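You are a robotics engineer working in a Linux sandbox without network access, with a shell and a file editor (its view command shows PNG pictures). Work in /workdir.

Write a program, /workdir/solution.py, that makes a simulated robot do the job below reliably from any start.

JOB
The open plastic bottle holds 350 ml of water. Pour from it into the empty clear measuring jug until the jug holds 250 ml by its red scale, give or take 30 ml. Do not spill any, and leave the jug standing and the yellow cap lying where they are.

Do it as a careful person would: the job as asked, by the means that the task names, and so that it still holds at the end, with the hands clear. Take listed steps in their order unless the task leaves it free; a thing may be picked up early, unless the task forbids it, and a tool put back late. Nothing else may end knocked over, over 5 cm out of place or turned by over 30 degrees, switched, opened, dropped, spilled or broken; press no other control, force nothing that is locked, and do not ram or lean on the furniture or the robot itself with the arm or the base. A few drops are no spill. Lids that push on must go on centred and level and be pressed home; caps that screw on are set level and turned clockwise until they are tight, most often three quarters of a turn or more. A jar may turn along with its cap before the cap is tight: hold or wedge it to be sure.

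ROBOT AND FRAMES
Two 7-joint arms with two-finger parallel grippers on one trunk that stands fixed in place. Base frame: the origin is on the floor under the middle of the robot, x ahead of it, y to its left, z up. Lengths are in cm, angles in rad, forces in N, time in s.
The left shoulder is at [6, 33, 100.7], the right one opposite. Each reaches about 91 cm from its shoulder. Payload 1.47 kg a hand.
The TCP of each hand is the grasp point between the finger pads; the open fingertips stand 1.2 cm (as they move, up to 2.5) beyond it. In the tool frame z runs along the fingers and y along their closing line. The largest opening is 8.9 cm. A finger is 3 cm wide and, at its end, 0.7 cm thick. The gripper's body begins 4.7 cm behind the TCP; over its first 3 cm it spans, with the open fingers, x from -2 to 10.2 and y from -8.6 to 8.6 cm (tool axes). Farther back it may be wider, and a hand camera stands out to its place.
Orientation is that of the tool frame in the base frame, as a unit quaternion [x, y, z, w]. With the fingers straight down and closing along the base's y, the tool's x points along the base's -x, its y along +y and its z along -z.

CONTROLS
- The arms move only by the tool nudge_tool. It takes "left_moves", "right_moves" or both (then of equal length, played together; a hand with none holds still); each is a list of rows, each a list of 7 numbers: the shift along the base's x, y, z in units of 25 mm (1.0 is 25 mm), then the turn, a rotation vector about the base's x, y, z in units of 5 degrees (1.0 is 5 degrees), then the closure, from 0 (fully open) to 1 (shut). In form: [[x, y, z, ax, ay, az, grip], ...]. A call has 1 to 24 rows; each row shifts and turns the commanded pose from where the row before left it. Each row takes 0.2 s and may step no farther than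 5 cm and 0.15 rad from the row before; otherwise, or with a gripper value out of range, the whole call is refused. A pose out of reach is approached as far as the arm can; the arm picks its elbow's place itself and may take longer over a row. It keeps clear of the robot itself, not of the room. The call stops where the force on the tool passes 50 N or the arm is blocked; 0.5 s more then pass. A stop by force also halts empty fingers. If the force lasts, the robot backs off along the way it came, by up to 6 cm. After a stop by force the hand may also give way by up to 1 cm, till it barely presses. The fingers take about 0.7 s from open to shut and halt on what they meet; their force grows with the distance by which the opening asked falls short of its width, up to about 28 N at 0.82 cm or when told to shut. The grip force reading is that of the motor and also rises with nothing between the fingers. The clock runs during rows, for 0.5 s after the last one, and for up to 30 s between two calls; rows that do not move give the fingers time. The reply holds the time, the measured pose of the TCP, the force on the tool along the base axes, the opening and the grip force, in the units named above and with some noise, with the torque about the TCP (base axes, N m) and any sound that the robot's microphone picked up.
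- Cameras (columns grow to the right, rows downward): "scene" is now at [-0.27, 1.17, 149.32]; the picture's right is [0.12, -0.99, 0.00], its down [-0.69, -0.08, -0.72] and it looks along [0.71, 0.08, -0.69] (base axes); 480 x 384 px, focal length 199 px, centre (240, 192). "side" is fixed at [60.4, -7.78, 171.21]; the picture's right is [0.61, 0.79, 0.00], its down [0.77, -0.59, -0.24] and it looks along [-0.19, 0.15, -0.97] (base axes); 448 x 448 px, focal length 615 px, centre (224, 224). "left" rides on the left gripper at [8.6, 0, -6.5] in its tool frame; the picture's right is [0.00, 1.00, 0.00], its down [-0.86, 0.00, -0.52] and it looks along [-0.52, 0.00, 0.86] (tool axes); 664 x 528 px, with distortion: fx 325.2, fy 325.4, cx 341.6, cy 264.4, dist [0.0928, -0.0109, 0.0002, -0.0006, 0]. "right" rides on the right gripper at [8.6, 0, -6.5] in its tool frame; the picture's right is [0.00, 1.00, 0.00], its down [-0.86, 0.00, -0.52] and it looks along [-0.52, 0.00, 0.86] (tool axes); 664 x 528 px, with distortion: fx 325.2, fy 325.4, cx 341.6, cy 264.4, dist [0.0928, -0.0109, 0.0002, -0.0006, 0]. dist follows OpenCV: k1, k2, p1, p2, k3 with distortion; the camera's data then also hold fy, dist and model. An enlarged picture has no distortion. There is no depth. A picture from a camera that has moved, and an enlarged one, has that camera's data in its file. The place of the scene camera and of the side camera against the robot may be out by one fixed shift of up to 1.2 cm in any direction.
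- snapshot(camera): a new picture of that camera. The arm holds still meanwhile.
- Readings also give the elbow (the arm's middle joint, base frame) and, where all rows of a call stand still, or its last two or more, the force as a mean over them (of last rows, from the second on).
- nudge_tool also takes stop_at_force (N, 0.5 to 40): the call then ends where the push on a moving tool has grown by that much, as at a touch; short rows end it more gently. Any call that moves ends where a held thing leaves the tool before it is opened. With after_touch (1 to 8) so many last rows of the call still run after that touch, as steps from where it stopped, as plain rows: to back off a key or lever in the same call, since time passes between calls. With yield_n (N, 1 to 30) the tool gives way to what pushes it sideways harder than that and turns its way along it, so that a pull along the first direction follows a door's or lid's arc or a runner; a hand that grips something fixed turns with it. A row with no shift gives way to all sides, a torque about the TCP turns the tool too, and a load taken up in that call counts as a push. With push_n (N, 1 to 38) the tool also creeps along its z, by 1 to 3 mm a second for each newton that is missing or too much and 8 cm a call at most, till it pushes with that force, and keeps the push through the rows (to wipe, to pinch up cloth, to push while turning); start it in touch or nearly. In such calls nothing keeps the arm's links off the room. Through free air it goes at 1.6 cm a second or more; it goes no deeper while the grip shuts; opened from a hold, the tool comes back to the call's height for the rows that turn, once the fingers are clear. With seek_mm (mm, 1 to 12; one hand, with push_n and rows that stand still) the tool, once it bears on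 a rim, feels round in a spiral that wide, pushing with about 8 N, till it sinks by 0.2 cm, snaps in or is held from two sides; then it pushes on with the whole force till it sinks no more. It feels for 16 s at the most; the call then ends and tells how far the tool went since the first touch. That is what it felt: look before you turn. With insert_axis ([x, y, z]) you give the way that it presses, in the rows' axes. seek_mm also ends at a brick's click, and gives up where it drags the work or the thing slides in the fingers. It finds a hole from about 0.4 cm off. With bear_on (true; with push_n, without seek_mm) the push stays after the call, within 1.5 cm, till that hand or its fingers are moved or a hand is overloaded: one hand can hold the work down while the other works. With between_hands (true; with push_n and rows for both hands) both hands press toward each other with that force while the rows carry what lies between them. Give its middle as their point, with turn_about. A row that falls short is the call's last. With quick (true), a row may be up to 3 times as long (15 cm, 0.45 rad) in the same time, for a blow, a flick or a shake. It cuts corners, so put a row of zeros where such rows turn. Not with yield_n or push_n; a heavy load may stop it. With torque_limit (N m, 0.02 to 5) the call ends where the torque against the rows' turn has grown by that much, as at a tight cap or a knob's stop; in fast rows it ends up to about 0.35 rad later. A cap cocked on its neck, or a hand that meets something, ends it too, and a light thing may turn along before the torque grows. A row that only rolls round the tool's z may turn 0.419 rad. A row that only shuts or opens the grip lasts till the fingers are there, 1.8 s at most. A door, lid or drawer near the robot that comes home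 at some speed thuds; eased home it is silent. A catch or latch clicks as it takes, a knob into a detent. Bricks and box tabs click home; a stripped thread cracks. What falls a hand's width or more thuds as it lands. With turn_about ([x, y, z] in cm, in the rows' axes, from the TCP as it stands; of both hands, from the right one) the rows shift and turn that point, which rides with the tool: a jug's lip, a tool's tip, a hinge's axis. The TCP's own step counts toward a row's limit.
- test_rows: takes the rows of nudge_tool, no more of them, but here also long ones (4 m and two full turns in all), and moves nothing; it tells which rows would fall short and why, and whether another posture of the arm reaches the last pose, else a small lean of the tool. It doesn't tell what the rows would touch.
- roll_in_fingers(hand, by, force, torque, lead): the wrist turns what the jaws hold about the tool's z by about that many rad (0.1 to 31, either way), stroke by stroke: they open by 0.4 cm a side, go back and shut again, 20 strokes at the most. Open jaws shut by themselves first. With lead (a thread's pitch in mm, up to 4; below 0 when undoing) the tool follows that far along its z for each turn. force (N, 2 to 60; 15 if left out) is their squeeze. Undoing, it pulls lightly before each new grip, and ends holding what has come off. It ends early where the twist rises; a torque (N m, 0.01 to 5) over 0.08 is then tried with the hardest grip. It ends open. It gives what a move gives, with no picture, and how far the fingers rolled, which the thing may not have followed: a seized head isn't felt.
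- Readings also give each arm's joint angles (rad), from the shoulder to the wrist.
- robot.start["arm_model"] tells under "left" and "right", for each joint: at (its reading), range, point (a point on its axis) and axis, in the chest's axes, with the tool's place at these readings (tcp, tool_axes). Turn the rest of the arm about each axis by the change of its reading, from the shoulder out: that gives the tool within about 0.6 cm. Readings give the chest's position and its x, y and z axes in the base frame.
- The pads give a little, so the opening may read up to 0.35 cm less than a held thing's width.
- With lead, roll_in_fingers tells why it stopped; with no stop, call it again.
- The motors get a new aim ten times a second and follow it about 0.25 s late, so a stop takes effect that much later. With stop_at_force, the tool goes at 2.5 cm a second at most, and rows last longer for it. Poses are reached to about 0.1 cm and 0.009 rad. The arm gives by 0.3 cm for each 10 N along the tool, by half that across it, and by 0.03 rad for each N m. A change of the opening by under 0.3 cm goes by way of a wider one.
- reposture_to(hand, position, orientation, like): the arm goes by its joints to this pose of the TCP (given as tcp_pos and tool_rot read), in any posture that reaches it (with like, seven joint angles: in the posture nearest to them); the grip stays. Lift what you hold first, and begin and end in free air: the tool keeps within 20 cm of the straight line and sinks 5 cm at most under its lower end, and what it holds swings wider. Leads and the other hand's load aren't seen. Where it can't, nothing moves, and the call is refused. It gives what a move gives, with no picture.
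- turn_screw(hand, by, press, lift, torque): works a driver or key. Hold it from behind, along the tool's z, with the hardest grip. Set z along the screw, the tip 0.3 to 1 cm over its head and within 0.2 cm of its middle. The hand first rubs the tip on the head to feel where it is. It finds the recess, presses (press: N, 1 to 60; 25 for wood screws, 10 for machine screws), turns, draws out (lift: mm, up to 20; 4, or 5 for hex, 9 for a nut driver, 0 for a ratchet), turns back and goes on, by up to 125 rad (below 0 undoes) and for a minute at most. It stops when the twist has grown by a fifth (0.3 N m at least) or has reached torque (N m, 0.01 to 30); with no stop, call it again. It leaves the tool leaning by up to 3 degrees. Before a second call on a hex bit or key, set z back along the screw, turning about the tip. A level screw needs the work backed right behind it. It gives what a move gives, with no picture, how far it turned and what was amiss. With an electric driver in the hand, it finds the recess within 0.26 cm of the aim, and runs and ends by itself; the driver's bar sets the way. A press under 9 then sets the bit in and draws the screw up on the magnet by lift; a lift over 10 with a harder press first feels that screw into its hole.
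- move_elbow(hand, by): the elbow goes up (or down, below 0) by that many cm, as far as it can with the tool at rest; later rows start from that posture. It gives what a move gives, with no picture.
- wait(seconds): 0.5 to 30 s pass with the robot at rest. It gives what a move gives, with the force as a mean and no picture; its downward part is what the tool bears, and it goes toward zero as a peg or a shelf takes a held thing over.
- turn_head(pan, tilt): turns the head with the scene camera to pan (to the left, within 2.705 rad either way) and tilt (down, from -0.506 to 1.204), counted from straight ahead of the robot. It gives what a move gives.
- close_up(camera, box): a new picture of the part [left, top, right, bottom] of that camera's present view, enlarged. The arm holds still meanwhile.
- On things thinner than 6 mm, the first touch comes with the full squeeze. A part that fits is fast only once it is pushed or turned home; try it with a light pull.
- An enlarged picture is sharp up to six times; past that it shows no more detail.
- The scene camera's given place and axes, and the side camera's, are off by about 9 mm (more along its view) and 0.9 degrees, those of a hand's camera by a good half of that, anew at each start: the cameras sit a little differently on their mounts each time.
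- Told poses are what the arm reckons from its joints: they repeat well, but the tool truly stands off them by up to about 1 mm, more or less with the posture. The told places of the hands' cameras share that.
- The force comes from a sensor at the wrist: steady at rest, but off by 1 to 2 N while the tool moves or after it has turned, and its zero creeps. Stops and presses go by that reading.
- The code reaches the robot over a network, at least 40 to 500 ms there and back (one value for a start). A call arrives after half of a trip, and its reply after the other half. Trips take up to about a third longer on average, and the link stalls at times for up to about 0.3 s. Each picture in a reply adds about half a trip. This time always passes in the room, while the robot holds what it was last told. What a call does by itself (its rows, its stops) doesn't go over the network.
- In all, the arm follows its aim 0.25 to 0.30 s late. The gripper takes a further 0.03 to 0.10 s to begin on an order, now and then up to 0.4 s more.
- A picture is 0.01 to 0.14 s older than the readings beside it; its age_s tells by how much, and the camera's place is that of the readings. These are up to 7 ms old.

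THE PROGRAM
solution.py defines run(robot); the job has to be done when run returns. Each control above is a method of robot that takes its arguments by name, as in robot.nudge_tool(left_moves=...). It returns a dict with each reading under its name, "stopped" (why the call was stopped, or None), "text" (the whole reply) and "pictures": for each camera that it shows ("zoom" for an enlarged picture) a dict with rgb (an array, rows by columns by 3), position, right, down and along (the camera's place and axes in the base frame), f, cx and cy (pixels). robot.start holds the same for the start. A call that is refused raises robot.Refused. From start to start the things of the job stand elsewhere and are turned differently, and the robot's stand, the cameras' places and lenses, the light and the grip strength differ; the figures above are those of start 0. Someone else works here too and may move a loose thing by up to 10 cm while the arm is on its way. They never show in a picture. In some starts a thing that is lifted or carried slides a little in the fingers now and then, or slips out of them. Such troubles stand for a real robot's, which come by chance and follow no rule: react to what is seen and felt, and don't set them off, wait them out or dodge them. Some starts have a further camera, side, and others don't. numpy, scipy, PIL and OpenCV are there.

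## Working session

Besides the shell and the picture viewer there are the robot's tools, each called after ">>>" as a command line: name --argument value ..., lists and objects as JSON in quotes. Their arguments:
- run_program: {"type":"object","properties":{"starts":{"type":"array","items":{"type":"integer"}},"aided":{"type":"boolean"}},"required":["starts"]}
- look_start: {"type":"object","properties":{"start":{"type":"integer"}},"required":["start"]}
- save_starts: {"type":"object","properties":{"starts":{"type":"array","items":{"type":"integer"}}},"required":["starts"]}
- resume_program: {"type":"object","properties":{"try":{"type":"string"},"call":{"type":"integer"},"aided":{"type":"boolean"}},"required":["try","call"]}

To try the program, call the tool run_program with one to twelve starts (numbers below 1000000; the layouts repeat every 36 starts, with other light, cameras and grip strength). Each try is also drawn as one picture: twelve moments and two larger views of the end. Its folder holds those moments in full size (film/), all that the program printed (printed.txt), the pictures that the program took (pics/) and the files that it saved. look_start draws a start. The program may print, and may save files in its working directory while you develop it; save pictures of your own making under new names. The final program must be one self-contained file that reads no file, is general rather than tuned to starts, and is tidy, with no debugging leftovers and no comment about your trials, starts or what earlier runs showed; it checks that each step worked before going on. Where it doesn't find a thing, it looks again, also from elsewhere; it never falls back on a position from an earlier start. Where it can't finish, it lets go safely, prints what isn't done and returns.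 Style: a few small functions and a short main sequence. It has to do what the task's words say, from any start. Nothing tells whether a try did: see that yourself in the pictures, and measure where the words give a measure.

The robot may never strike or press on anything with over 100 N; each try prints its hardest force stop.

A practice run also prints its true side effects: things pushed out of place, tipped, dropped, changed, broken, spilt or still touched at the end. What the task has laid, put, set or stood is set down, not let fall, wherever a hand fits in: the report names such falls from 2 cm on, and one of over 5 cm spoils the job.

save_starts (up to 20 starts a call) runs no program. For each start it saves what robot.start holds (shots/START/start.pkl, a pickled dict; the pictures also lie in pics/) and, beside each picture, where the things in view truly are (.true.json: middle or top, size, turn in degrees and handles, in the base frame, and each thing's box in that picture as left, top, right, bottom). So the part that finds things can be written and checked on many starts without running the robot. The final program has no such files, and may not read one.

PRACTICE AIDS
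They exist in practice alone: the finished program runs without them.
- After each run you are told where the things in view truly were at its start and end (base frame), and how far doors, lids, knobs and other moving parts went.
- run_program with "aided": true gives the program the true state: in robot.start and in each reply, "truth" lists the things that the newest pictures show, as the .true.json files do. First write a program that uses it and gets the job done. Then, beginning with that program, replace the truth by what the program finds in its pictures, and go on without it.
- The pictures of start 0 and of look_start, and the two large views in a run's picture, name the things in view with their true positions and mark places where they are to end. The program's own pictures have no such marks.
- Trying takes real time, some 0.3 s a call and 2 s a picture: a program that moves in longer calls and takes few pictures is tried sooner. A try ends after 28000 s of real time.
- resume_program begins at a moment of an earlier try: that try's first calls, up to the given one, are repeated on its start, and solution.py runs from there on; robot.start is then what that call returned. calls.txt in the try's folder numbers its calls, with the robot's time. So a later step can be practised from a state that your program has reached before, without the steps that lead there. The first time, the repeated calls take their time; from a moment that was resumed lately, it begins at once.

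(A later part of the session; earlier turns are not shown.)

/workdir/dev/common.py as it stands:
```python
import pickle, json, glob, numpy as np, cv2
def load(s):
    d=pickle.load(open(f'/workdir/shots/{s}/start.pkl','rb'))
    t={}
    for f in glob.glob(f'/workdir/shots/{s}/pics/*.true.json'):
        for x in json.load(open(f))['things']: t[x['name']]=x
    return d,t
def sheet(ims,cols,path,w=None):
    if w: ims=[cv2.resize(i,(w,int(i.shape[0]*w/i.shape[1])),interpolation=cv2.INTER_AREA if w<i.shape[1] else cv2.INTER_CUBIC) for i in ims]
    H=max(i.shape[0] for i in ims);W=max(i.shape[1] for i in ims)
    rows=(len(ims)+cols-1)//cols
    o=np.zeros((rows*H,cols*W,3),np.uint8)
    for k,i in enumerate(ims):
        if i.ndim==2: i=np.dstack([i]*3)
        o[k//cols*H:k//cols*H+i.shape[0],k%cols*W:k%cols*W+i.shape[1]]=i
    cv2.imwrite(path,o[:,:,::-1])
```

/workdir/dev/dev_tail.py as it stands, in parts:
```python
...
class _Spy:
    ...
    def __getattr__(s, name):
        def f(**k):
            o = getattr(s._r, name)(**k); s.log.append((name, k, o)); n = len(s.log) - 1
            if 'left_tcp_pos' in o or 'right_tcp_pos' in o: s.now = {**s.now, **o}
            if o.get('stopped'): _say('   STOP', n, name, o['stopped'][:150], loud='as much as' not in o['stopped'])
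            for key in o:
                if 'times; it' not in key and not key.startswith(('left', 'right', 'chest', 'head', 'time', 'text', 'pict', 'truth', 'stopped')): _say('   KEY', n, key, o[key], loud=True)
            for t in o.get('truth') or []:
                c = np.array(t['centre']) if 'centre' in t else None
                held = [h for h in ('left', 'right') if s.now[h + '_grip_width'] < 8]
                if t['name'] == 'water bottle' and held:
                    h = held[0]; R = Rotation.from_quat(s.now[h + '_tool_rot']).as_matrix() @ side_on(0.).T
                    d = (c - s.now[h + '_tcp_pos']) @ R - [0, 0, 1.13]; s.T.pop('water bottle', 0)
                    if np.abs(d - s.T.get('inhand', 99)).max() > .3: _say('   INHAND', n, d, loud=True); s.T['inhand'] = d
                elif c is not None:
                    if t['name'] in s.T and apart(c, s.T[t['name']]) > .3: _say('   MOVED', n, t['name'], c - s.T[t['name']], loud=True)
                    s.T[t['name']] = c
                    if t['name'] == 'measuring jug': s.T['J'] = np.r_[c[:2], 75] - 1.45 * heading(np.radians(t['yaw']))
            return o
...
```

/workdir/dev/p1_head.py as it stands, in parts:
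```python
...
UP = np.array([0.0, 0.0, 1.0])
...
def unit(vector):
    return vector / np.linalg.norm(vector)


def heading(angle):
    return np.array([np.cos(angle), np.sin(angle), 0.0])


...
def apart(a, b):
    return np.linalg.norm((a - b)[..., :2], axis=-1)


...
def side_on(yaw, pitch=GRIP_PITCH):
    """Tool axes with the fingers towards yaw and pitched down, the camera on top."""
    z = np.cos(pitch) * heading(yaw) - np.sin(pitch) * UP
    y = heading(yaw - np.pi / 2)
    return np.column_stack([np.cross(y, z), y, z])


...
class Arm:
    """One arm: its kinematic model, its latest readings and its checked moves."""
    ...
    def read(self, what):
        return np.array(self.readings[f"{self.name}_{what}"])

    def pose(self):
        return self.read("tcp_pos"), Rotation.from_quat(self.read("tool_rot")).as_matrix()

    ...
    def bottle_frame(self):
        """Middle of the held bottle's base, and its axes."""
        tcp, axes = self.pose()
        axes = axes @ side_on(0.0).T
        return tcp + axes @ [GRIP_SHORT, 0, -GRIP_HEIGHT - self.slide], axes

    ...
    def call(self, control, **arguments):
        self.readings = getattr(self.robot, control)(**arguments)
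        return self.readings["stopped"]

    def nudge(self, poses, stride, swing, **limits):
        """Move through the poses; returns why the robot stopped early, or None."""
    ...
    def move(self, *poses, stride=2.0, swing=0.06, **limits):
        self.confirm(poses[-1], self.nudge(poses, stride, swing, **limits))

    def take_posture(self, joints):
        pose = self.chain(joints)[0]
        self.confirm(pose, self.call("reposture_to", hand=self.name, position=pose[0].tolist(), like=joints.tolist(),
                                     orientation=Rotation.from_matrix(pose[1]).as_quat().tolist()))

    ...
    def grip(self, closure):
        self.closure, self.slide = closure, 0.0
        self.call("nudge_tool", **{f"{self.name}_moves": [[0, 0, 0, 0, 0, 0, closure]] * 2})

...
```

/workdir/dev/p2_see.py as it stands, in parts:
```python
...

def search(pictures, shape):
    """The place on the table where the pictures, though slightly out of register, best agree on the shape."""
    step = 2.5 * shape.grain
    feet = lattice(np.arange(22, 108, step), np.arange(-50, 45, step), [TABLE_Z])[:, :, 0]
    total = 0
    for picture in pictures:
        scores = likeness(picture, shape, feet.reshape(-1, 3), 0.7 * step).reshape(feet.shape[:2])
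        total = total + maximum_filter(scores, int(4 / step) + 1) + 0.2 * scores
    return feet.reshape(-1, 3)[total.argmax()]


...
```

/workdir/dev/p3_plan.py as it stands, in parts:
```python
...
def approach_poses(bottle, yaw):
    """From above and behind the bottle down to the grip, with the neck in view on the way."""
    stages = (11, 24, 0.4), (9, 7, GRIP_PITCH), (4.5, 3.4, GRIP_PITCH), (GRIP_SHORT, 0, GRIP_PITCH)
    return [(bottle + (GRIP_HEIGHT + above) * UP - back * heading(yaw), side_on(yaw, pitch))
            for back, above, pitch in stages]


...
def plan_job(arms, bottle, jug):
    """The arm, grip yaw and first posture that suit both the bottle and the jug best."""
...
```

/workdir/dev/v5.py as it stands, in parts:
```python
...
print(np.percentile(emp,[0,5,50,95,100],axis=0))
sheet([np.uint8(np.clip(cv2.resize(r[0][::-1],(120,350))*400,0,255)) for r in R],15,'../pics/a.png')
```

>>> run_program --starts '[0,2,4,5,6,7,8,9,10,11,12,13]' --aided true

```text
start 0: the program ran to its end; ended at 140 s after 116 calls; force stops 0; side effects: none; picture: runs/009_start0/film.png
truly, at the start (base frame, cm): water bottle middle [55.4, -10.0, 85.6], turned -2.0 degrees; measuring jug middle [62.2, 7.6, 82.2], turned 38.0 degrees
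truly, at the end (base frame, cm): water bottle middle [56.6, -9.4, 85.6], turned -6.0 degrees; measuring jug middle [62.2, 7.6, 82.2], turned 38.0 degrees; lid middle [56.6, -28.2, 75.6], turned -135.0 degrees
   KEY 4 taken 
   KEY 5 taken 
   KEY 6 taken 
 13   4.9 plan_job right cost 0.73 yaw 0.68 [55.79 -9.88] [60.97  7.03]
   KEY 16 taken 
   KEY 19 taken 
   KEY 21 taken 
   INHAND 23 [ 0.09 -0.01  0.05]
   INHAND 24 [ 1.02  0.04 -4.63]
   KEY 26 taken 
   KEY 28 taken 
Trouble: the bottle has slipped in the fingers.
   KEY 35 taken 
   KEY 36 taken 
   KEY 37 taken 
 44  41.4 plan_job right cost 0.64 yaw 0.69 [56.61 -9.38] [60.98  7.04]
   KEY 47 taken 
   KEY 50 taken 
   KEY 52 taken 
   INHAND 54 [0.26 0.05 0.02]
   KEY 57 taken 
   INHAND 59 [ 0.09  0.04 -0.38]
   KEY 61 taken 
   KEY 65 taken 
   KEY 106 taken 
   KEY 110 taken 
   INHAND 111 [-0.16  0.01 -0.95]
Done: the jug holds 243 ml.
levels 84 113 143 182 196 222 236 245 243
FINAL scene 245 FINAL left 243

start 2: the program ran to its end; ended at 121 s after 93 calls; force stops 0; side effects: none; picture: runs/009_start2/film.png
truly, at the start (base frame, cm): water bottle middle [39.0, -5.7, 85.6], turned -59.0 degrees; measuring jug middle [78.4, 13.9, 82.2], turned -118.0 degrees; lid middle [51.1, -8.6, 75.6], turned -135.0 degrees
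truly, at the end (base frame, cm): water bottle middle [39.0, -5.4, 85.6], turned -51.0 degrees; measuring jug middle [78.4, 13.9, 82.2], turned -118.0 degrees; lid middle [51.1, -8.6, 75.6], turned -135.0 degrees
   KEY 4 taken 
   KEY 5 taken 
   KEY 6 taken 
 13   4.8 plan_job left cost 1.41 yaw -0.11 [38.82 -5.2 ] [78.97 15.76]
   KEY 16 taken 
   KEY 19 taken 
   KEY 21 taken 
   INHAND 23 [ 0.6   0.01 -0.08]
   KEY 26 taken 
   KEY 31 taken 
   KEY 35 taken 
   INHAND 80 [ 0.15 -0.01 -0.4 ]
   KEY 82 taken 
   KEY 86 taken 
   INHAND 87 [-0.02 -0.   -1.05]
Done: the jug holds 252 ml.
levels 148 166 201 215 224 238 236 250 252
FINAL scene 255 FINAL right 255

start 4: the program ran to its end; ended at 217 s after 200 calls; force stops 0; side effects: none; picture: runs/009_start4/film.png
truly, at the start (base frame, cm): water bottle middle [54.6, -6.4, 85.6], turned 68.0 degrees; measuring jug middle [72.9, 9.8, 82.2], turned -18.0 degrees
truly, at the end (base frame, cm): water bottle middle [56.7, -6.2, 85.6], turned 75.0 degrees; measuring jug middle [72.9, 9.8, 82.2], turned -18.0 degrees; lid middle [60.6, -18.2, 75.6], turned -135.0 degrees
   KEY 4 taken 
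   KEY 5 taken 
   KEY 6 taken 
 13   4.8 plan_job right cost 0.54 yaw 0.00 [54.74 -6.17] [71.51 10.5 ]
   KEY 16 taken 
   KEY 19 taken 
   KEY 21 taken 
   INHAND 23 [ 0.15 -0.02  0.02]
   INHAND 24 [-0.04 -0.06 -1.95]
   KEY 26 taken 
   KEY 28 taken 
Trouble: the bottle has slipped in the fingers.
   KEY 35 taken 
   KEY 36 taken 
   KEY 37 taken 
 44  38.8 plan_job right cost 0.55 yaw 0.00 [54.58 -6.22] [71.57 10.47]
Trouble: it found no way there; nothing moved.
   KEY 48 taken 
   KEY 49 taken 
   KEY 50 taken 
 57  46.5 plan_job right cost 0.55 yaw 0.00 [54.58 -6.22] [71.6  10.46]
   KEY 60 taken 
   KEY 63 taken 
   KEY 65 taken 
   INHAND 67 [ 0.1  -0.02 -0.11]
   KEY 70 taken 
   INHAND 72 [-0.2   0.02 -1.29]
   KEY 74 taken 
   KEY 76 taken 
   INHAND 78 [-0.25 -0.01 -1.6 ]
Trouble: the bottle has slipped in the fingers.
   KEY 84 taken 
   KEY 85 taken 
   KEY 86 taken 
 93  89.0 plan_job right cost 0.51 yaw -0.00 [55.2  -6.17] [71.55 10.46]
   KEY 96 taken 
   KEY 99 taken 
   KEY 101 taken 
   INHAND 103 [ 0.13 -0.02  0.08]
   INHAND 104 [ 0.95 -0.01 -4.1 ]
   KEY 106 taken 
   KEY 108 taken 
Trouble: the bottle has slipped in the fingers.
   KEY 115 taken 
   KEY 116 taken 
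   KEY 117 taken 
124 120.2 plan_job right cost 0.42 yaw -0.01 [56.62 -6.04] [71.52 10.49]
   KEY 127 taken 
   KEY 130 taken 
   KEY 132 taken 
   INHAND 134 [0.2  0.03 0.04]
   KEY 137 taken 
   INHAND 139 [ 0.12 -0.04 -0.34]
   KEY 141 taken 
   KEY 145 taken 
   KEY 189 taken 
   KEY 193 taken 
Done: the jug holds 245 ml.
levels 93 134 178 187 217 229 238 248 245
FINAL scene 243 FINAL left 245

start 5: the program ran to its end; ended at 111 s after 91 calls; force stops 0; side effects: none; picture: runs/009_start5/film.png
truly, at the start (base frame, cm): water bottle middle [46.5, -16.3, 85.6], turned 25.0 degrees; measuring jug middle [77.9, 8.3, 82.2], turned 158.0 degrees
truly, at the end (base frame, cm): water bottle middle [46.7, -16.3, 85.6], turned 25.0 degrees; measuring jug middle [77.9, 8.3, 82.2], turned 158.0 degrees; lid middle [56.2, -13.8, 75.6], turned -135.0 degrees
   KEY 4 taken 
   KEY 5 taken 
   KEY 6 taken 
 13   4.9 plan_job left cost 0.55 yaw -0.88 [ 46.41 -16.36] [79.23  7.61]
   KEY 17 taken 
   KEY 20 taken 
   KEY 22 taken 
   INHAND 24 [ 0.7  -0.03 -0.03]
   KEY 27 taken 
   KEY 32 taken 
   KEY 36 taken 
   KEY 80 taken 
   KEY 84 taken 
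Done: the jug holds 250 ml.
levels 99 143 178 203 224 234 236 248 250
FINAL scene 269 FINAL right 243

start 6: the program ran to its end; ended at 200 s after 165 calls; force stops 0; side effects: none; picture: runs/009_start6/film.png
truly, at the start (base frame, cm): water bottle middle [73.7, -19.5, 85.6], turned -113.0 degrees; measuring jug middle [87.0, -8.2, 82.2], turned -41.0 degrees
truly, at the end (base frame, cm): water bottle middle [75.6, -20.3, 85.6], turned -112.0 degrees; measuring jug middle [87.0, -8.2, 82.2], turned -41.0 degrees; lid middle [54.5, -23.3, 75.6], turned -135.0 degrees
   KEY 4 taken 
   KEY 5 taken 
   KEY 6 taken 
 13   5.3 plan_job right cost 0.17 yaw 0.44 [ 74.44 -19.96] [86.54 -7.53]
   KEY 16 taken 
   KEY 19 taken 
   KEY 21 taken 
   INHAND 23 [ 0.3  -0.12 -0.01]
   INHAND 24 [ 0.52 -0.14 -4.64]
   KEY 26 taken 
   KEY 28 taken 
Trouble: the bottle has slipped in the fingers.
   KEY 35 taken 
   KEY 36 taken 
   KEY 37 taken 
 44  43.9 plan_job right cost 0.19 yaw 0.44 [ 74.74 -20.  ] [86.53 -7.52]
   KEY 47 taken 
   KEY 50 taken 
   KEY 52 taken 
   INHAND 54 [ 0.4  -0.17 -0.02]
   KEY 57 taken 
   INHAND 59 [ 0.27  0.27 -4.47]
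   KEY 61 taken 
   KEY 65 taken 
   INHAND 73 [ 0.17  0.17 -4.79]
   KEY 75 taken 
   INHAND 76 [ 1.58 -0.55 -4.64]
Trouble: the jug and its water are not seen under the bottle's mouth.
   KEY 83 taken 
   KEY 84 taken 
   KEY 85 taken 
 92 108.6 plan_job right cost 0.04 yaw 0.21 [ 70.62 -19.27] [86.52 -7.39]
   KEY 95 taken 
   KEY 98 taken 
Trouble: the bottle is not where it was.
   KEY 104 taken 
   KEY 105 taken 
   KEY 106 taken 
113 132.8 plan_job right cost 0.04 yaw 0.21 [ 70.61 -19.27] [86.49 -7.43]
   KEY 116 taken 
   KEY 119 taken 
Trouble: the bottle is not where it was.
   KEY 125 taken 
   KEY 126 taken 
   KEY 127 taken 
134 156.9 plan_job right cost 0.04 yaw 0.21 [ 70.6  -19.24] [86.49 -7.43]
   KEY 137 taken 
   KEY 140 taken 
Trouble: the bottle is not where it was.
   KEY 146 taken 
   KEY 147 taken 
   KEY 148 taken 
155 180.7 plan_job right cost 0.04 yaw 0.21 [ 70.62 -19.26] [86.53 -7.45]
   KEY 158 taken 
   KEY 161 taken 
Trouble: the bottle is not where it was.
Not done
levels 0
FINAL scene 0 FINAL left 0

start 7: the program ran to its end; ended at 112 s after 90 calls; force stops 0; side effects: none; picture: runs/009_start7/film.png
truly, at the start (base frame, cm): water bottle middle [38.2, -11.0, 85.6], turned 22.0 degrees; measuring jug middle [62.3, 9.5, 82.2], turned 170.0 degrees
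truly, at the end (base frame, cm): water bottle middle [38.2, -11.1, 85.6], turned 21.0 degrees; measuring jug middle [62.3, 9.5, 82.2], turned 170.0 degrees; lid middle [49.3, -13.9, 75.6], turned -135.0 degrees
   KEY 4 taken 
   KEY 5 taken 
   KEY 6 taken 
 13   5.0 plan_job left cost 2.13 yaw -0.44 [ 38.23 -10.82] [64.13  9.25]
   KEY 16 taken 
   KEY 19 taken 
   KEY 21 taken 
   INHAND 23 [0.1  0.   0.12]
   KEY 26 taken 
   KEY 31 taken 
   KEY 35 taken 
   KEY 79 taken 
   KEY 83 taken 
Done: the jug holds 241 ml.
levels 88 141 164 199 224 222 236 245 241
FINAL scene 243 FINAL right 245

start 8: the program ran to its end; ended at 98 s after 85 calls; force stops 0; side effects: none; picture: runs/009_start8/film.png
truly, at the start (base frame, cm): water bottle middle [55.9, 0.9, 85.6], turned 77.0 degrees; measuring jug middle [73.4, 21.1, 82.2], turned 129.0 degrees
truly, at the end (base frame, cm): water bottle middle [55.8, 0.8, 85.6], turned 79.0 degrees; measuring jug middle [73.4, 21.1, 82.2], turned 129.0 degrees
   KEY 4 taken 
   KEY 5 taken 
   KEY 6 taken 
 13   5.2 plan_job right cost 0.77 yaw 0.60 [56.79  1.42] [75.39 20.79]
   KEY 16 taken 
   KEY 19 taken 
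   KEY 21 taken 
   INHAND 23 [ 0.17 -0.13 -0.02]
   KEY 26 taken 
   KEY 30 taken 
   KEY 34 taken 
   INHAND 73 [-0.17 -0.06 -0.06]
   KEY 75 taken 
   KEY 79 taken 
Done: the jug holds 248 ml.
levels 0 97 138 182 192 213 238 248 248
FINAL scene 250 FINAL left 245

start 9: the program ran to its end; ended at 111 s after 88 calls; force stops 0; side effects: none; picture: runs/009_start9/film.png
truly, at the start (base frame, cm): water bottle middle [63.6, -20.8, 85.6], turned -152.0 degrees; measuring jug middle [71.2, 27.5, 82.2], turned 42.0 degrees; lid middle [52.3, -16.9, 75.6], turned -135.0 degrees
truly, at the end (base frame, cm): water bottle middle [63.8, -20.6, 85.6], turned -151.0 degrees; measuring jug middle [71.2, 27.5, 82.2], turned 42.0 degrees; lid middle [52.3, -16.9, 75.6], turned -135.0 degrees
   KEY 4 taken 
   KEY 5 taken 
   KEY 6 taken 
 13   5.3 plan_job right cost 0.89 yaw -0.29 [ 64.22 -20.48] [70.14 26.77]
   KEY 16 taken 
   KEY 19 taken 
   KEY 21 taken 
   INHAND 23 [0.29 0.04 0.03]
   KEY 26 taken 
   KEY 30 taken 
   KEY 34 taken 
   KEY 78 taken 
   KEY 82 taken 
Done: the jug holds 248 ml.
levels 93 127 173 187 222 231 236 248 248
FINAL scene 248 FINAL left 250

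start 10: the program ran to its end; ended at 377 s after 265 calls; force stops 0; side effects: none; picture: runs/009_start10/film.png
truly, at the start (base frame, cm): water bottle middle [64.5, 6.8, 85.6], turned 102.0 degrees; measuring jug middle [80.0, -18.7, 82.2], turned 37.0 degrees
truly, at the end (base frame, cm): water bottle middle [69.5, 8.1, 85.6], turned 93.0 degrees; measuring jug middle [80.0, -18.7, 82.2], turned 37.0 degrees
   KEY 4 taken 
   KEY 5 taken 
   KEY 6 taken 
 13  10.1 plan_job right cost 1.02 yaw 0.35 [64.7   6.73] [ 79.37 -19.8 ]
   KEY 17 taken 
   KEY 20 taken 
   KEY 22 taken 
   INHAND 24 [ 0.33 -0.25 -0.01]
   KEY 27 taken 
   INHAND 29 [ 0.12 -0.16 -0.51]
   KEY 32 taken 
   KEY 36 taken 
   INHAND 44 [-0.04 -0.19 -1.22]
   KEY 46 taken 
Trouble: the jug and its water are not seen under the bottle's mouth.
   KEY 55 taken 
   KEY 56 taken 
   KEY 57 taken 
 64  86.8 plan_job right cost 1.03 yaw 0.34 [65.32  6.9 ] [ 79.24 -19.73]
   KEY 68 taken 
   KEY 71 taken 
   KEY 73 taken 
   INHAND 75 [ 0.42 -0.28  0.13]
   INHAND 76 [ 0.32 -0.31 -0.36]
   KEY 78 taken 
   KEY 83 taken 
   KEY 87 taken 
   KEY 97 taken 
   INHAND 98 [ 0.24 -0.16 -0.76]
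Trouble: the jug and its water are not seen under the bottle's mouth.
   KEY 106 taken 
   KEY 107 taken 
   KEY 108 taken 
115 161.4 plan_job right cost 1.03 yaw 0.34 [65.86  6.94] [ 79.21 -19.72]
   KEY 119 taken 
   KEY 122 taken 
   KEY 124 taken 
   INHAND 126 [ 0.06 -0.2   0.09]
   INHAND 127 [ 0.64 -0.24 -2.83]
   KEY 129 taken 
   KEY 131 taken 
Trouble: the bottle has slipped in the fingers.
   KEY 138 taken 
   KEY 139 taken 
   KEY 140 taken 
147 199.5 plan_job right cost 1.03 yaw 0.33 [66.55  7.06] [ 79.21 -19.73]
   KEY 151 taken 
   KEY 154 taken 
   KEY 156 taken 
   INHAND 158 [ 0.43 -0.29 -0.04]
   KEY 161 taken 
   KEY 166 taken 
   INHAND 168 [ 0.15 -0.15 -0.89]
   KEY 170 taken 
   KEY 180 taken 
Trouble: the jug and its water are not seen under the bottle's mouth.
   KEY 189 taken 
   KEY 190 taken 
   KEY 191 taken 
198 275.2 plan_job right cost 1.03 yaw 0.33 [67.11  7.09] [ 79.24 -19.76]
   KEY 202 taken 
   KEY 205 taken 
   KEY 207 taken 
   INHAND 209 [ 0.08 -0.18 -0.  ]
   INHAND 210 [ 0.65 -0.28 -2.78]
   KEY 212 taken 
   KEY 217 taken 
   KEY 221 taken 
   INHAND 224 [ 0.51 -0.18 -3.13]
   KEY 226 taken 
   INHAND 227 [ 0.48 -0.17 -3.79]
   INHAND 228 [ 0.39 -0.26 -4.29]
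Trouble: the jug and its water are not seen under the bottle's mouth.
   KEY 235 taken 
   KEY 236 taken 
   KEY 237 taken 
244 344.1 plan_job right cost 1.04 yaw 0.33 [68.36  7.61] [ 79.24 -19.7 ]
   KEY 248 taken 
   KEY 251 taken 
   KEY 253 taken 
   INHAND 255 [-0.06 -0.22 -0.11]
   INHAND 256 [ 1.34 -0.24 -4.75]
   KEY 258 taken 
   KEY 260 taken 
Trouble: the bottle has slipped in the fingers.
Not done
levels 0 0 0
FINAL scene 0 FINAL left 0

start 11: the program ran to its end; ended at 97 s after 95 calls; force stops 0; side effects: water bottle tipped; water bottle is still touched; picture: runs/009_start11/film.png
truly, at the start (base frame, cm): water bottle middle [89.0, -8.7, 85.6], turned 165.0 degrees; measuring jug middle [84.4, 11.9, 82.2], turned -82.0 degrees
truly, at the end (base frame, cm): water bottle middle [88.4, 0.3, 94.5], turned 176.0 degrees; measuring jug middle [84.4, 11.9, 82.2], turned -82.0 degrees; lid middle [70.4, -20.9, 75.6], turned -135.0 degrees
   KEY 4 taken 
   KEY 5 taken 
   KEY 6 taken 
 13   4.7 plan_job right cost 1.30 yaw 0.28 [88.89 -8.85] [84.26 13.03]
   KEY 16 taken 
   KEY 19 taken 
   KEY 21 taken 
   INHAND 23 [ 0.14 -0.1  -0.12]
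   KEY 26 taken 
   KEY 30 taken 
   KEY 34 taken 
   KEY 84 taken 
   KEY 88 taken 
Trouble: there is no way back for the bottle.
Trouble: it found no way there; nothing moved.
Trouble: it found no way there; nothing moved.
Trouble: it found no way there; nothing moved.
Trouble: it found no way there; nothing moved.
Trouble: it found no way there; nothing moved.
Not done
levels 171 194 217 224 231 231 236 260 260
FINAL scene 257 FINAL left 257

start 12: the program ran to its end; ended at 121 s after 97 calls; force stops 0; side effects: none; picture: runs/009_start12/film.png
truly, at the start (base frame, cm): water bottle middle [63.2, -12.9, 85.6], turned 39.0 degrees; measuring jug middle [80.6, 7.9, 82.2], turned 142.0 degrees; lid middle [49.9, -7.4, 75.6], turned -135.0 degrees
truly, at the end (base frame, cm): water bottle middle [63.5, -12.8, 85.6], turned 36.0 degrees; measuring jug middle [80.6, 7.9, 82.2], turned 142.0 degrees; lid middle [49.9, -7.4, 75.6], turned -135.0 degrees
   KEY 4 taken 
   KEY 5 taken 
   KEY 6 taken 
 13   4.8 plan_job left cost 0.30 yaw -0.68 [ 62.94 -12.88] [81.51  6.96]
   KEY 17 taken 
   KEY 20 taken 
   KEY 22 taken 
   INHAND 24 [ 0.3   0.   -0.12]
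   KEY 27 taken 
   INHAND 29 [ 0.19 -0.07 -0.48]
   KEY 32 taken 
   KEY 36 taken 
   KEY 86 taken 
   KEY 90 taken 
Done: the jug holds 260 ml.
levels 180 199 213 231 236 241 241 248 260
FINAL scene 0 FINAL right 0

start 13: the program ran to its end; ended at 113 s after 107 calls; force stops 0; side effects: none; picture: runs/009_start13/film.png
truly, at the start (base frame, cm): water bottle middle [50.3, -16.8, 85.6], turned 5.0 degrees; measuring jug middle [75.6, 22.1, 82.2], turned -26.0 degrees
truly, at the end (base frame, cm): water bottle middle [50.5, -17.2, 85.6], turned -3.0 degrees; measuring jug middle [75.6, 22.1, 82.2], turned -26.0 degrees; lid middle [61.1, -23.7, 75.6], turned -135.0 degrees
   KEY 4 taken 
   KEY 5 taken 
   KEY 6 taken 
 13   4.9 plan_job left cost 1.72 yaw -0.84 [ 50.91 -17.24] [74.62 22.57]
   KEY 17 taken 
   KEY 20 taken 
   KEY 22 taken 
   INHAND 24 [ 0.59 -0.03  0.05]
   KEY 27 taken 
   KEY 33 taken 
   KEY 37 taken 
   KEY 95 taken 
   KEY 100 taken 
   INHAND 101 [ 0.16 -0.04 -1.4 ]
Done: the jug holds 252 ml.
levels 90 136 168 189 208 220 231 243 252
FINAL scene 236 FINAL right 414
```

```bash
cd /workdir/runs; for s in 0 4 6 10 2 13 5 9; do echo == $s; grep -E "INHAND|measure_slide|STOP" 009_start$s/log.txt | cut -c1-100; done
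```

```text
== 0
   INHAND 23 [ 0.09 -0.01  0.05]
   INHAND 24 [ 1.02  0.04 -4.63]
 26  27.5 measure_slide [3.35 0.43] 3.35 5.93 27.2 [ 3.9 -1.5  2.5]
 28  27.5 measure_slide [3.35 0.43] 3.35 5.93 27.2 [ 3.9 -1.5  2.5]
   STOP 29 nudge_tool stopped in row 3 (right hand): the force on the tool changed by as much as was
   INHAND 54 [0.26 0.05 0.02]
 57  63.2 measure_slide [3.   0.01] 0.0 5.88 27.1 [ 0.1 -0.3 -3.6]
   INHAND 59 [ 0.09  0.04 -0.38]
 61  67.0 measure_slide [0.65 0.  ] 0.0 5.88 26.9 [-0.1 -0.3 -4. ]
 65  73.5 measure_slide [0.65 0.01] 0.0 5.88 27.4 [ 0.5  0.8 -4.7]
106 122.1 measure_slide [0.65 0.01] 0.0 5.88 26.6 [ 0.6  1.  -2.2]
110 127.3 measure_slide [0.6  0.01] 0.0 5.88 27.5 [ 0.2  0.1 -1.7]
   INHAND 111 [-0.16  0.01 -0.95]
   STOP 112 nudge_tool stopped in row 15 (right hand): the force on the tool changed by as much as w
== 4
   INHAND 23 [ 0.15 -0.02  0.02]
   INHAND 24 [-0.04 -0.06 -1.95]
 26  24.7 measure_slide [1.8  0.46] 1.8 6.04 19.0 [ 1.6 -5.2 -7. ]
 28  24.7 measure_slide [1.8  0.46] 1.8 6.04 19.0 [ 1.6 -5.2 -7. ]
   STOP 29 nudge_tool stopped in row 11 (right hand): the force on the tool changed by as much as wa
   INHAND 67 [ 0.1  -0.02 -0.11]
 70  65.8 measure_slide [3.05 0.01] 0.0 6.04 19.8 [ 0.   0.  -3.8]
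   INHAND 72 [-0.2   0.02 -1.29]
 74  70.4 measure_slide [1.75 0.44] 1.75 5.92 17.7 [-0.6 -0.1 -3.6]
 76  70.4 measure_slide [1.75 0.43] 1.75 5.92 17.7 [-0.6 -0.1 -3.6]
   STOP 78 nudge_tool stopped in row 18 (right hand): the force on the tool changed by as much as wa
   INHAND 78 [-0.25 -0.01 -1.6 ]
   INHAND 103 [ 0.13 -0.02  0.08]
   INHAND 104 [ 0.95 -0.01 -4.1 ]
106 108.1 measure_slide [3.8  0.42] 3.8000000000000003 5.97 20.0 [ 0.   0.2 -4. ]
108 108.1 measure_slide [3.8  0.42] 3.8000000000000003 5.97 20.0 [ 0.   0.2 -4. ]
   STOP 109 nudge_tool stopped in row 3 (right hand): the force on the tool changed by as much as wa
   INHAND 134 [0.2  0.03 0.04]
137 139.4 measure_slide [3.05 0.01] 0.0 5.92 19.7 [ 0.3  0.  -3.6]
   INHAND 139 [ 0.12 -0.04 -0.34]
141 144.0 measure_slide [3.3  0.01] 0.0 5.92 19.2 [-0.6 -0.2 -3.5]
145 150.3 measure_slide [2.55 0.  ] 0.0 5.92 20.5 [ 1.9  1.3 -3.1]
189 199.3 measure_slide [3.45 0.01] 0.0 5.92 19.9 [ 2.3  1.3 -0.6]
193 204.4 measure_slide [3.7  0.01] 0.0 5.92 19.6 [-0.2 -0.1 -0.8]
   STOP 195 nudge_tool stopped in row 17 (right hand): the force on the tool changed by as much as w
== 6
   INHAND 23 [ 0.3  -0.12 -0.01]
   INHAND 24 [ 0.52 -0.14 -4.64]
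 26  29.0 measure_slide [4.1  0.41] 4.1000000000000005 5.92 27.0 [-0.2 -0.7  3.9]
 28  29.0 measure_slide [4.1  0.41] 4.1000000000000005 5.92 27.0 [-0.2 -0.7  3.9]
   STOP 29 nudge_tool stopped in row 3 (right hand): the force on the tool changed by as much as was
   INHAND 54 [ 0.4  -0.17 -0.02]
 57  67.0 measure_slide [0.45 0.  ] 0.0 5.88 27.2 [ 0.3 -0.3 -3.5]
   INHAND 59 [ 0.27  0.27 -4.47]
 61  71.3 measure_slide [0. 0.] 0.0 6.05 27.9 [-0.8  0.2 -2.2]
 65  78.2 measure_slide [0. 0.] 0.0 6.05 27.7 [-0.3 -0.8 -3.8]
   INHAND 73 [ 0.17  0.17 -4.79]
 75  91.5 measure_slide [2.85 0.  ] 0.0 5.96 26.3 [1.4 1.2 2.3]
   INHAND 76 [ 1.58 -0.55 -4.64]
   STOP 77 nudge_tool stopped in row 3 (right hand): the force on the tool changed by as much as was
== 10
   INHAND 24 [ 0.33 -0.25 -0.01]
 27  33.7 measure_slide [3. 0.] 0.0 6.01 27.2 [ 1.8 -0.5 -5.5]
   INHAND 29 [ 0.12 -0.16 -0.51]
 32  43.2 measure_slide [0.85 0.04] 0.0 5.88 24.4 [ 1.5 -0.5 -6. ]
 36  50.3 measure_slide [0.95 0.03] 0.0 5.92 24.5 [ 0.9 -0.1 -6.7]
   INHAND 44 [-0.04 -0.19 -1.22]
 46  63.1 measure_slide [1.55 0.44] 1.55 5.88 24.3 [ 1.7 -0.4 -6.2]
   STOP 49 nudge_tool stopped in row 19 (right hand): the force on the tool changed by as much as wa
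   INHAND 75 [ 0.42 -0.28  0.13]
   INHAND 76 [ 0.32 -0.31 -0.36]
 78 109.1 measure_slide [0. 0.] 0.0 5.88 27.6 [ 0.1  0.1 -3.7]
 83 118.7 measure_slide [1.1 0. ] 0.0 5.88 28.1 [-0.3  0.2 -4.3]
 87 125.6 measure_slide [5.35 0.  ] 0.0 5.88 27.9 [-1.3  0.6 -5.1]
 97 138.6 measure_slide [1.2 0. ] 0.0 5.88 27.6 [-0.2  0.4 -4.5]
   INHAND 98 [ 0.24 -0.16 -0.76]
   STOP 100 nudge_tool stopped in row 15 (right hand): the force on the tool changed by as much as w
   INHAND 126 [ 0.06 -0.2   0.09]
   INHAND 127 [ 0.64 -0.24 -2.83]
129 185.7 measure_slide [2.6  0.47] 2.6 5.88 27.9 [ 0.1 -0.4 -3.7]
131 185.7 measure_slide [2.6  0.46] 2.6 5.88 27.9 [ 0.1 -0.4 -3.7]
   STOP 132 nudge_tool stopped in row 8 (right hand): the force on the tool changed by as much as wa
   INHAND 158 [ 0.43 -0.29 -0.04]
161 223.0 measure_slide [3.25 0.  ] 0.0 5.88 26.7 [ 0.   0.3 -3.6]
166 232.8 measure_slide [0.9 0. ] 0.0 5.88 27.6 [-0.6  0.4 -4.1]
   INHAND 168 [ 0.15 -0.15 -0.89]
170 239.7 measure_slide [1.1  0.03] 0.0 5.88 27.0 [-1.2  0.4 -5.1]
180 252.5 measure_slide [1.   0.04] 0.0 5.88 27.0 [-0.4  0.2 -4.5]
   STOP 183 nudge_tool stopped in row 14 (right hand): the force on the tool changed by as much as w
   INHAND 209 [ 0.08 -0.18 -0.  ]
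   INHAND 210 [ 0.65 -0.28 -2.78]
212 299.2 measure_slide [2.45 0.45] 2.45 5.88 28.1 [-0.1 -0.1 -4. ]
217 308.9 measure_slide [2.45 0.48] 2.45 5.88 28.1 [-0.5  0.2 -4.2]
221 315.7 measure_slide [2.6  0.46] 2.6 5.88 27.5 [-1.2  0.5 -5.2]
   INHAND 224 [ 0.51 -0.18 -3.13]
226 321.6 measure_slide [2.9  0.47] 2.9000000000000004 5.88 27.8 [ 0.4  0.4 -4.1]
   INHAND 227 [ 0.48 -0.17 -3.79]
   INHAND 228 [ 0.39 -0.26 -4.29]
   STOP 229 nudge_tool stopped in row 13 (right hand): the force on the tool changed by as much as w
   INHAND 255 [-0.06 -0.22 -0.11]
   INHAND 256 [ 1.34 -0.24 -4.75]
258 368.2 measure_slide [3.55 0.45] 3.5500000000000003 5.92 27.5 [-0.4  0.6  3.3]
260 368.2 measure_slide [3.55 0.45] 3.5500000000000003 5.92 27.5 [-0.4  0.6  3.3]
   STOP 261 nudge_tool stopped in row 3 (right hand): the force on the tool changed by as much as wa
== 2
   INHAND 23 [ 0.6   0.01 -0.08]
 26  25.8 measure_slide [1.1 0. ] 0.0 5.99 26.2 [-0.8  0.2 -5.4]
 31  35.4 measure_slide [2.95 0.  ] 0.0 5.96 25.8 [-0.8 -0.2 -5.2]
 35  42.1 measure_slide [0. 0.] 0.0 5.96 26.0 [-0.5  0.6 -4.1]
   INHAND 80 [ 0.15 -0.01 -0.4 ]
 82  97.5 measure_slide [0. 0.] 0.0 5.91 23.6 [-0.5  0.1 -1.9]
 86 102.9 measure_slide [2.85 0.  ] 0.0 5.91 23.5 [-0.5 -0.3 -2.4]
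   INHAND 87 [-0.02 -0.   -1.05]
   STOP 89 nudge_tool stopped in row 14 (left hand): the force on the tool changed by as much as was
== 13
   INHAND 24 [ 0.59 -0.03  0.05]
 27  25.0 measure_slide [1.05 0.01] 0.0 6.09 20.7 [-0.1  0.5 -4.5]
 33  33.8 measure_slide [3.7 0. ] 0.0 6.01 19.1 [-0.3  0.4 -3.9]
 37  40.0 measure_slide [1.9 0. ] 0.0 6.01 19.6 [-0.4 -0.1 -3.6]
 95  90.7 measure_slide [1.85 0.  ] 0.0 6.01 18.4 [-0.4 -0.1 -0.9]
100  95.9 measure_slide [3.75 0.  ] 0.0 6.01 18.4 [-0.5  0.2 -1.1]
   INHAND 101 [ 0.16 -0.04 -1.4 ]
   STOP 103 nudge_tool stopped in row 12 (left hand): the force on the tool changed by as much as wa
== 5
   INHAND 24 [ 0.7  -0.03 -0.03]
 27  24.2 measure_slide [0.7 0. ] 0.0 5.88 27.5 [ 0.2  0.2 -3.9]
 32  33.6 measure_slide [0.55 0.01] 0.0 5.88 26.7 [ 0.3  0.2 -3.9]
 36  40.0 measure_slide [0.7 0. ] 0.0 5.88 27.6 [ 0.2  0.3 -3.8]
 80  88.3 measure_slide [0.65 0.01] 0.0 5.88 27.0 [-0.1  0.2 -1.4]
 84  93.3 measure_slide [0.55 0.01] 0.0 5.88 27.1 [ 0.2  0.3 -1.7]
   STOP 87 nudge_tool stopped in row 18 (left hand): the force on the tool changed by as much as was
== 9
   INHAND 23 [0.29 0.04 0.03]
 26  26.7 measure_slide [1.4 0. ] 0.0 5.92 22.3 [-1.5 -0.9 -1.7]
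 30  32.4 measure_slide [2.95 0.  ] 0.0 5.92 22.5 [-1.5 -0.9 -2. ]
 34  39.0 measure_slide [2.05 0.  ] 0.0 5.92 22.8 [-1.4 -1.1 -1.8]
 78  91.0 measure_slide [2.05 0.  ] 0.0 5.92 22.0 [-1.5 -1.1  0.2]
 82  96.2 measure_slide [3.25 0.  ] 0.0 5.92 22.4 [-1.4 -1.   0.6]
   STOP 84 nudge_tool stopped in row 18 (right hand): the force on the tool changed by as much as wa
```

```bash
cd /workdir/dev; cat > show.py <<'E'
from common import *
import sys
ims=[]
for a in sys.argv[2:]:
    r,ii=a.split(':');L=pickle.load(open(glob.glob(f'../runs/{r.replace("s","_start")}/log.pkl')[0],'rb'))['log']
    for i in ii.split(','):
        im=list(L[int(i)][2]['pictures'].values())[0]['rgb'].copy();cv2.putText(im,f'{r}:{i}',(5,20),0,.7,(255,0,0),2);ims.append(im)
c=int(sys.argv[1]);sheet(ims,c,'../pics/a.png',w=min(664,1800//c))
E
python show.py 4 009s4:26,70,74,106 009s6:26,57,61,75,98 009s0:26 009s10:129,258
```

```text
(no output)
```

View /workdir/pics/a.png

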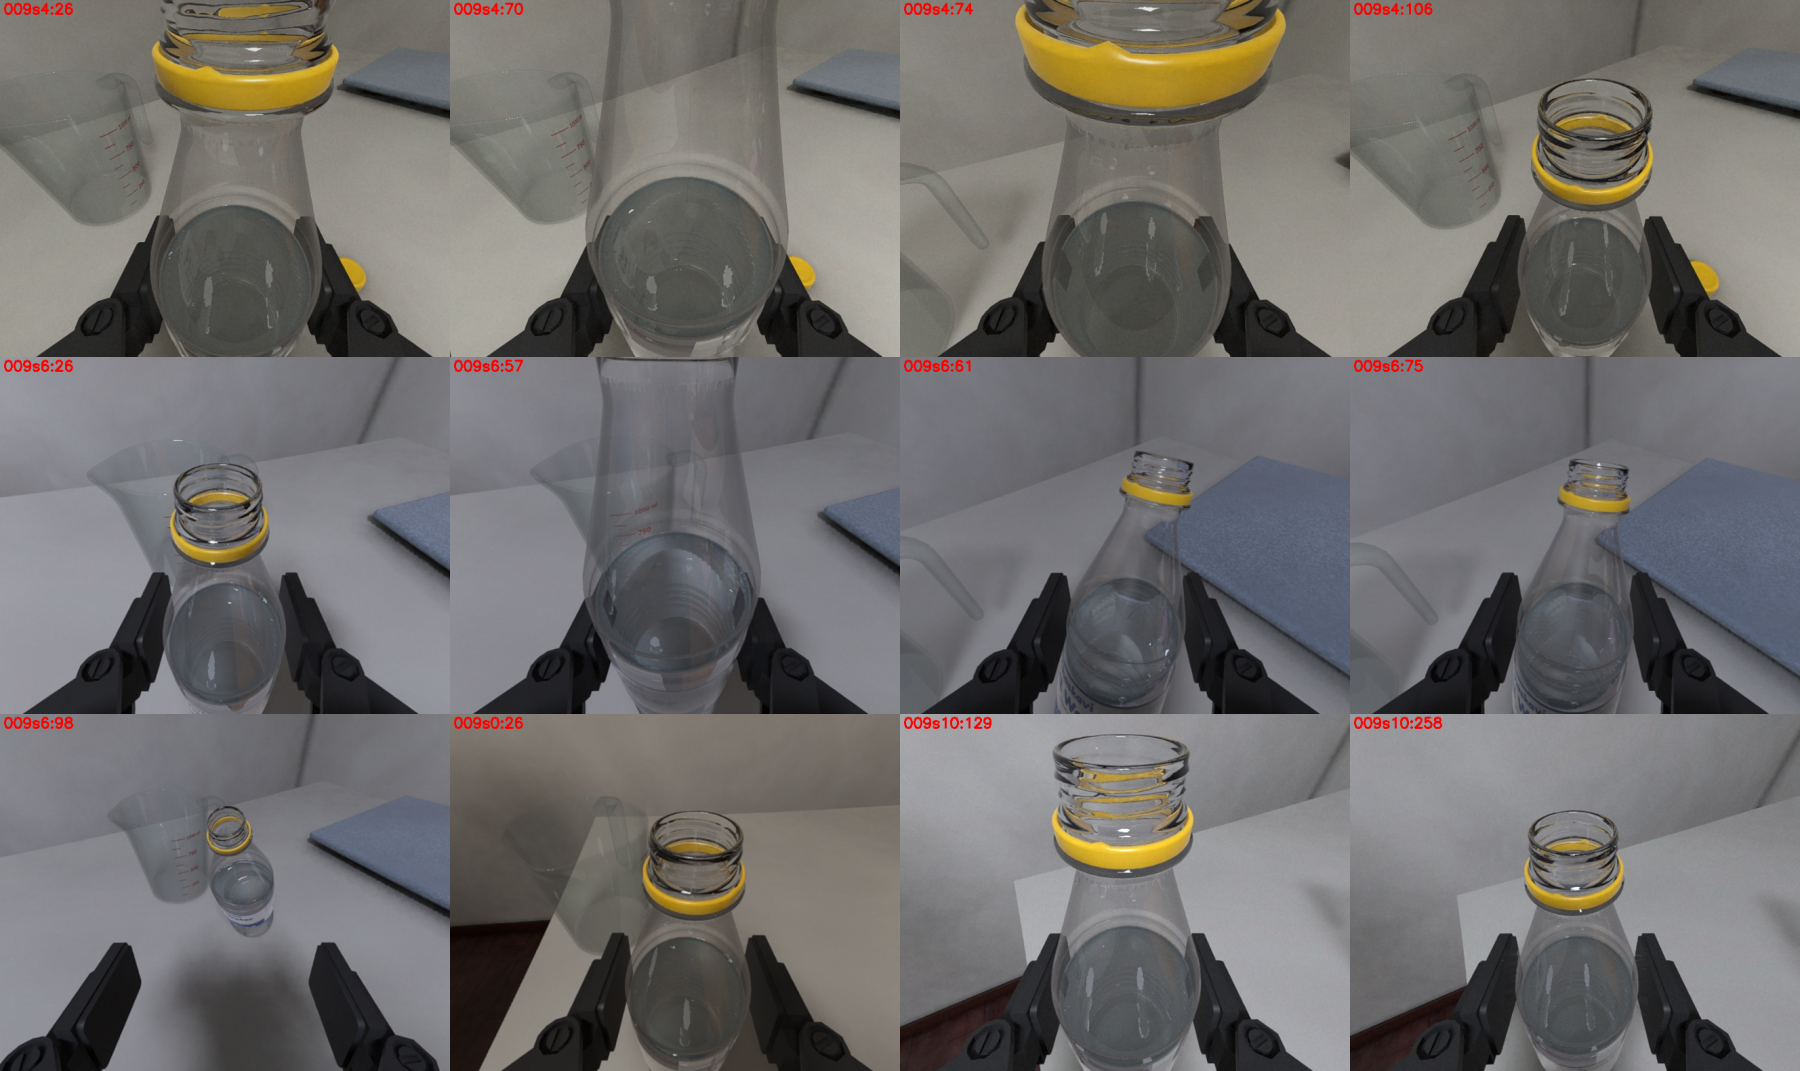

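```bash
cd /workdir/dev; sed -i "s/'times; it' not in key and not key.startswith(('left',/'times; it' not in key and not key.startswith(('taken', 'left',/" dev_tail.py; cat > grip_tail.py <<'E'

np.set_printoptions(precision=1, suppress=True, linewidth=200,floatmode='fixed',sign=' ')
def run(robot):
    arms=[Arm(robot,'right'),Arm(robot,'left')];T={}
    def tr(o):
        T.update({t['name']:t for t in o['truth']});return np.array(T['water bottle']['centre'])
    B=np.r_[tr(robot.start)[:2],75];j=T['measuring jug'];J=np.r_[j['centre'][:2],75]-1.45*heading(np.radians(j['yaw']))
    for a in arms: a.take_posture(a.REST)
    c,a,yaw,q=plan_job(arms,B,J);a.take_posture(q)
    for k in(1,2,3):
        B2=np.r_[tr(robot.snapshot(camera=a.name))[:2],75]
        if apart(B,B2)>1: print('moved');return
        a.move(approach_poses(B,yaw)[k])
    R=side_on(yaw);away=unit(B-J)
    for rep in range(2):
      for h,cl in((7.5,1),(11,1),(9.5,.34),(9.5,1),(7.5,.34),(11,.33)):
        a.call('wait',seconds=.5);B=np.r_[tr(a.readings)[:2],75]
        p=B+h*UP-.4*heading(yaw);a.move((p,R));a.grip(cl);out=[]
        def rel(): return (tr(a.readings)-a.pose()[0])@a.bottle_frame()[1]
        d0=rel();w=a.read('grip_width'),a.read('grip_force')
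        for pose in((p+2*UP,R),(p+2*UP+5*away,side_on(yaw+.1)),(p+2*UP,R)):
            a.nudge([pose],1.,.06);d=rel()-d0;out.append(d)
            if d[2]<-1.5: break
        print(h,cl,*w,*out,a.read('grip_width'))
        a.nudge([(np.r_[a.pose()[0][:2],p[2]-d[2]],R)],.5,.06);a.grip(0.)
E
cat p1_head.py p3_plan.py grip_tail.py > ../solution.py
```

```text
(no output)
```

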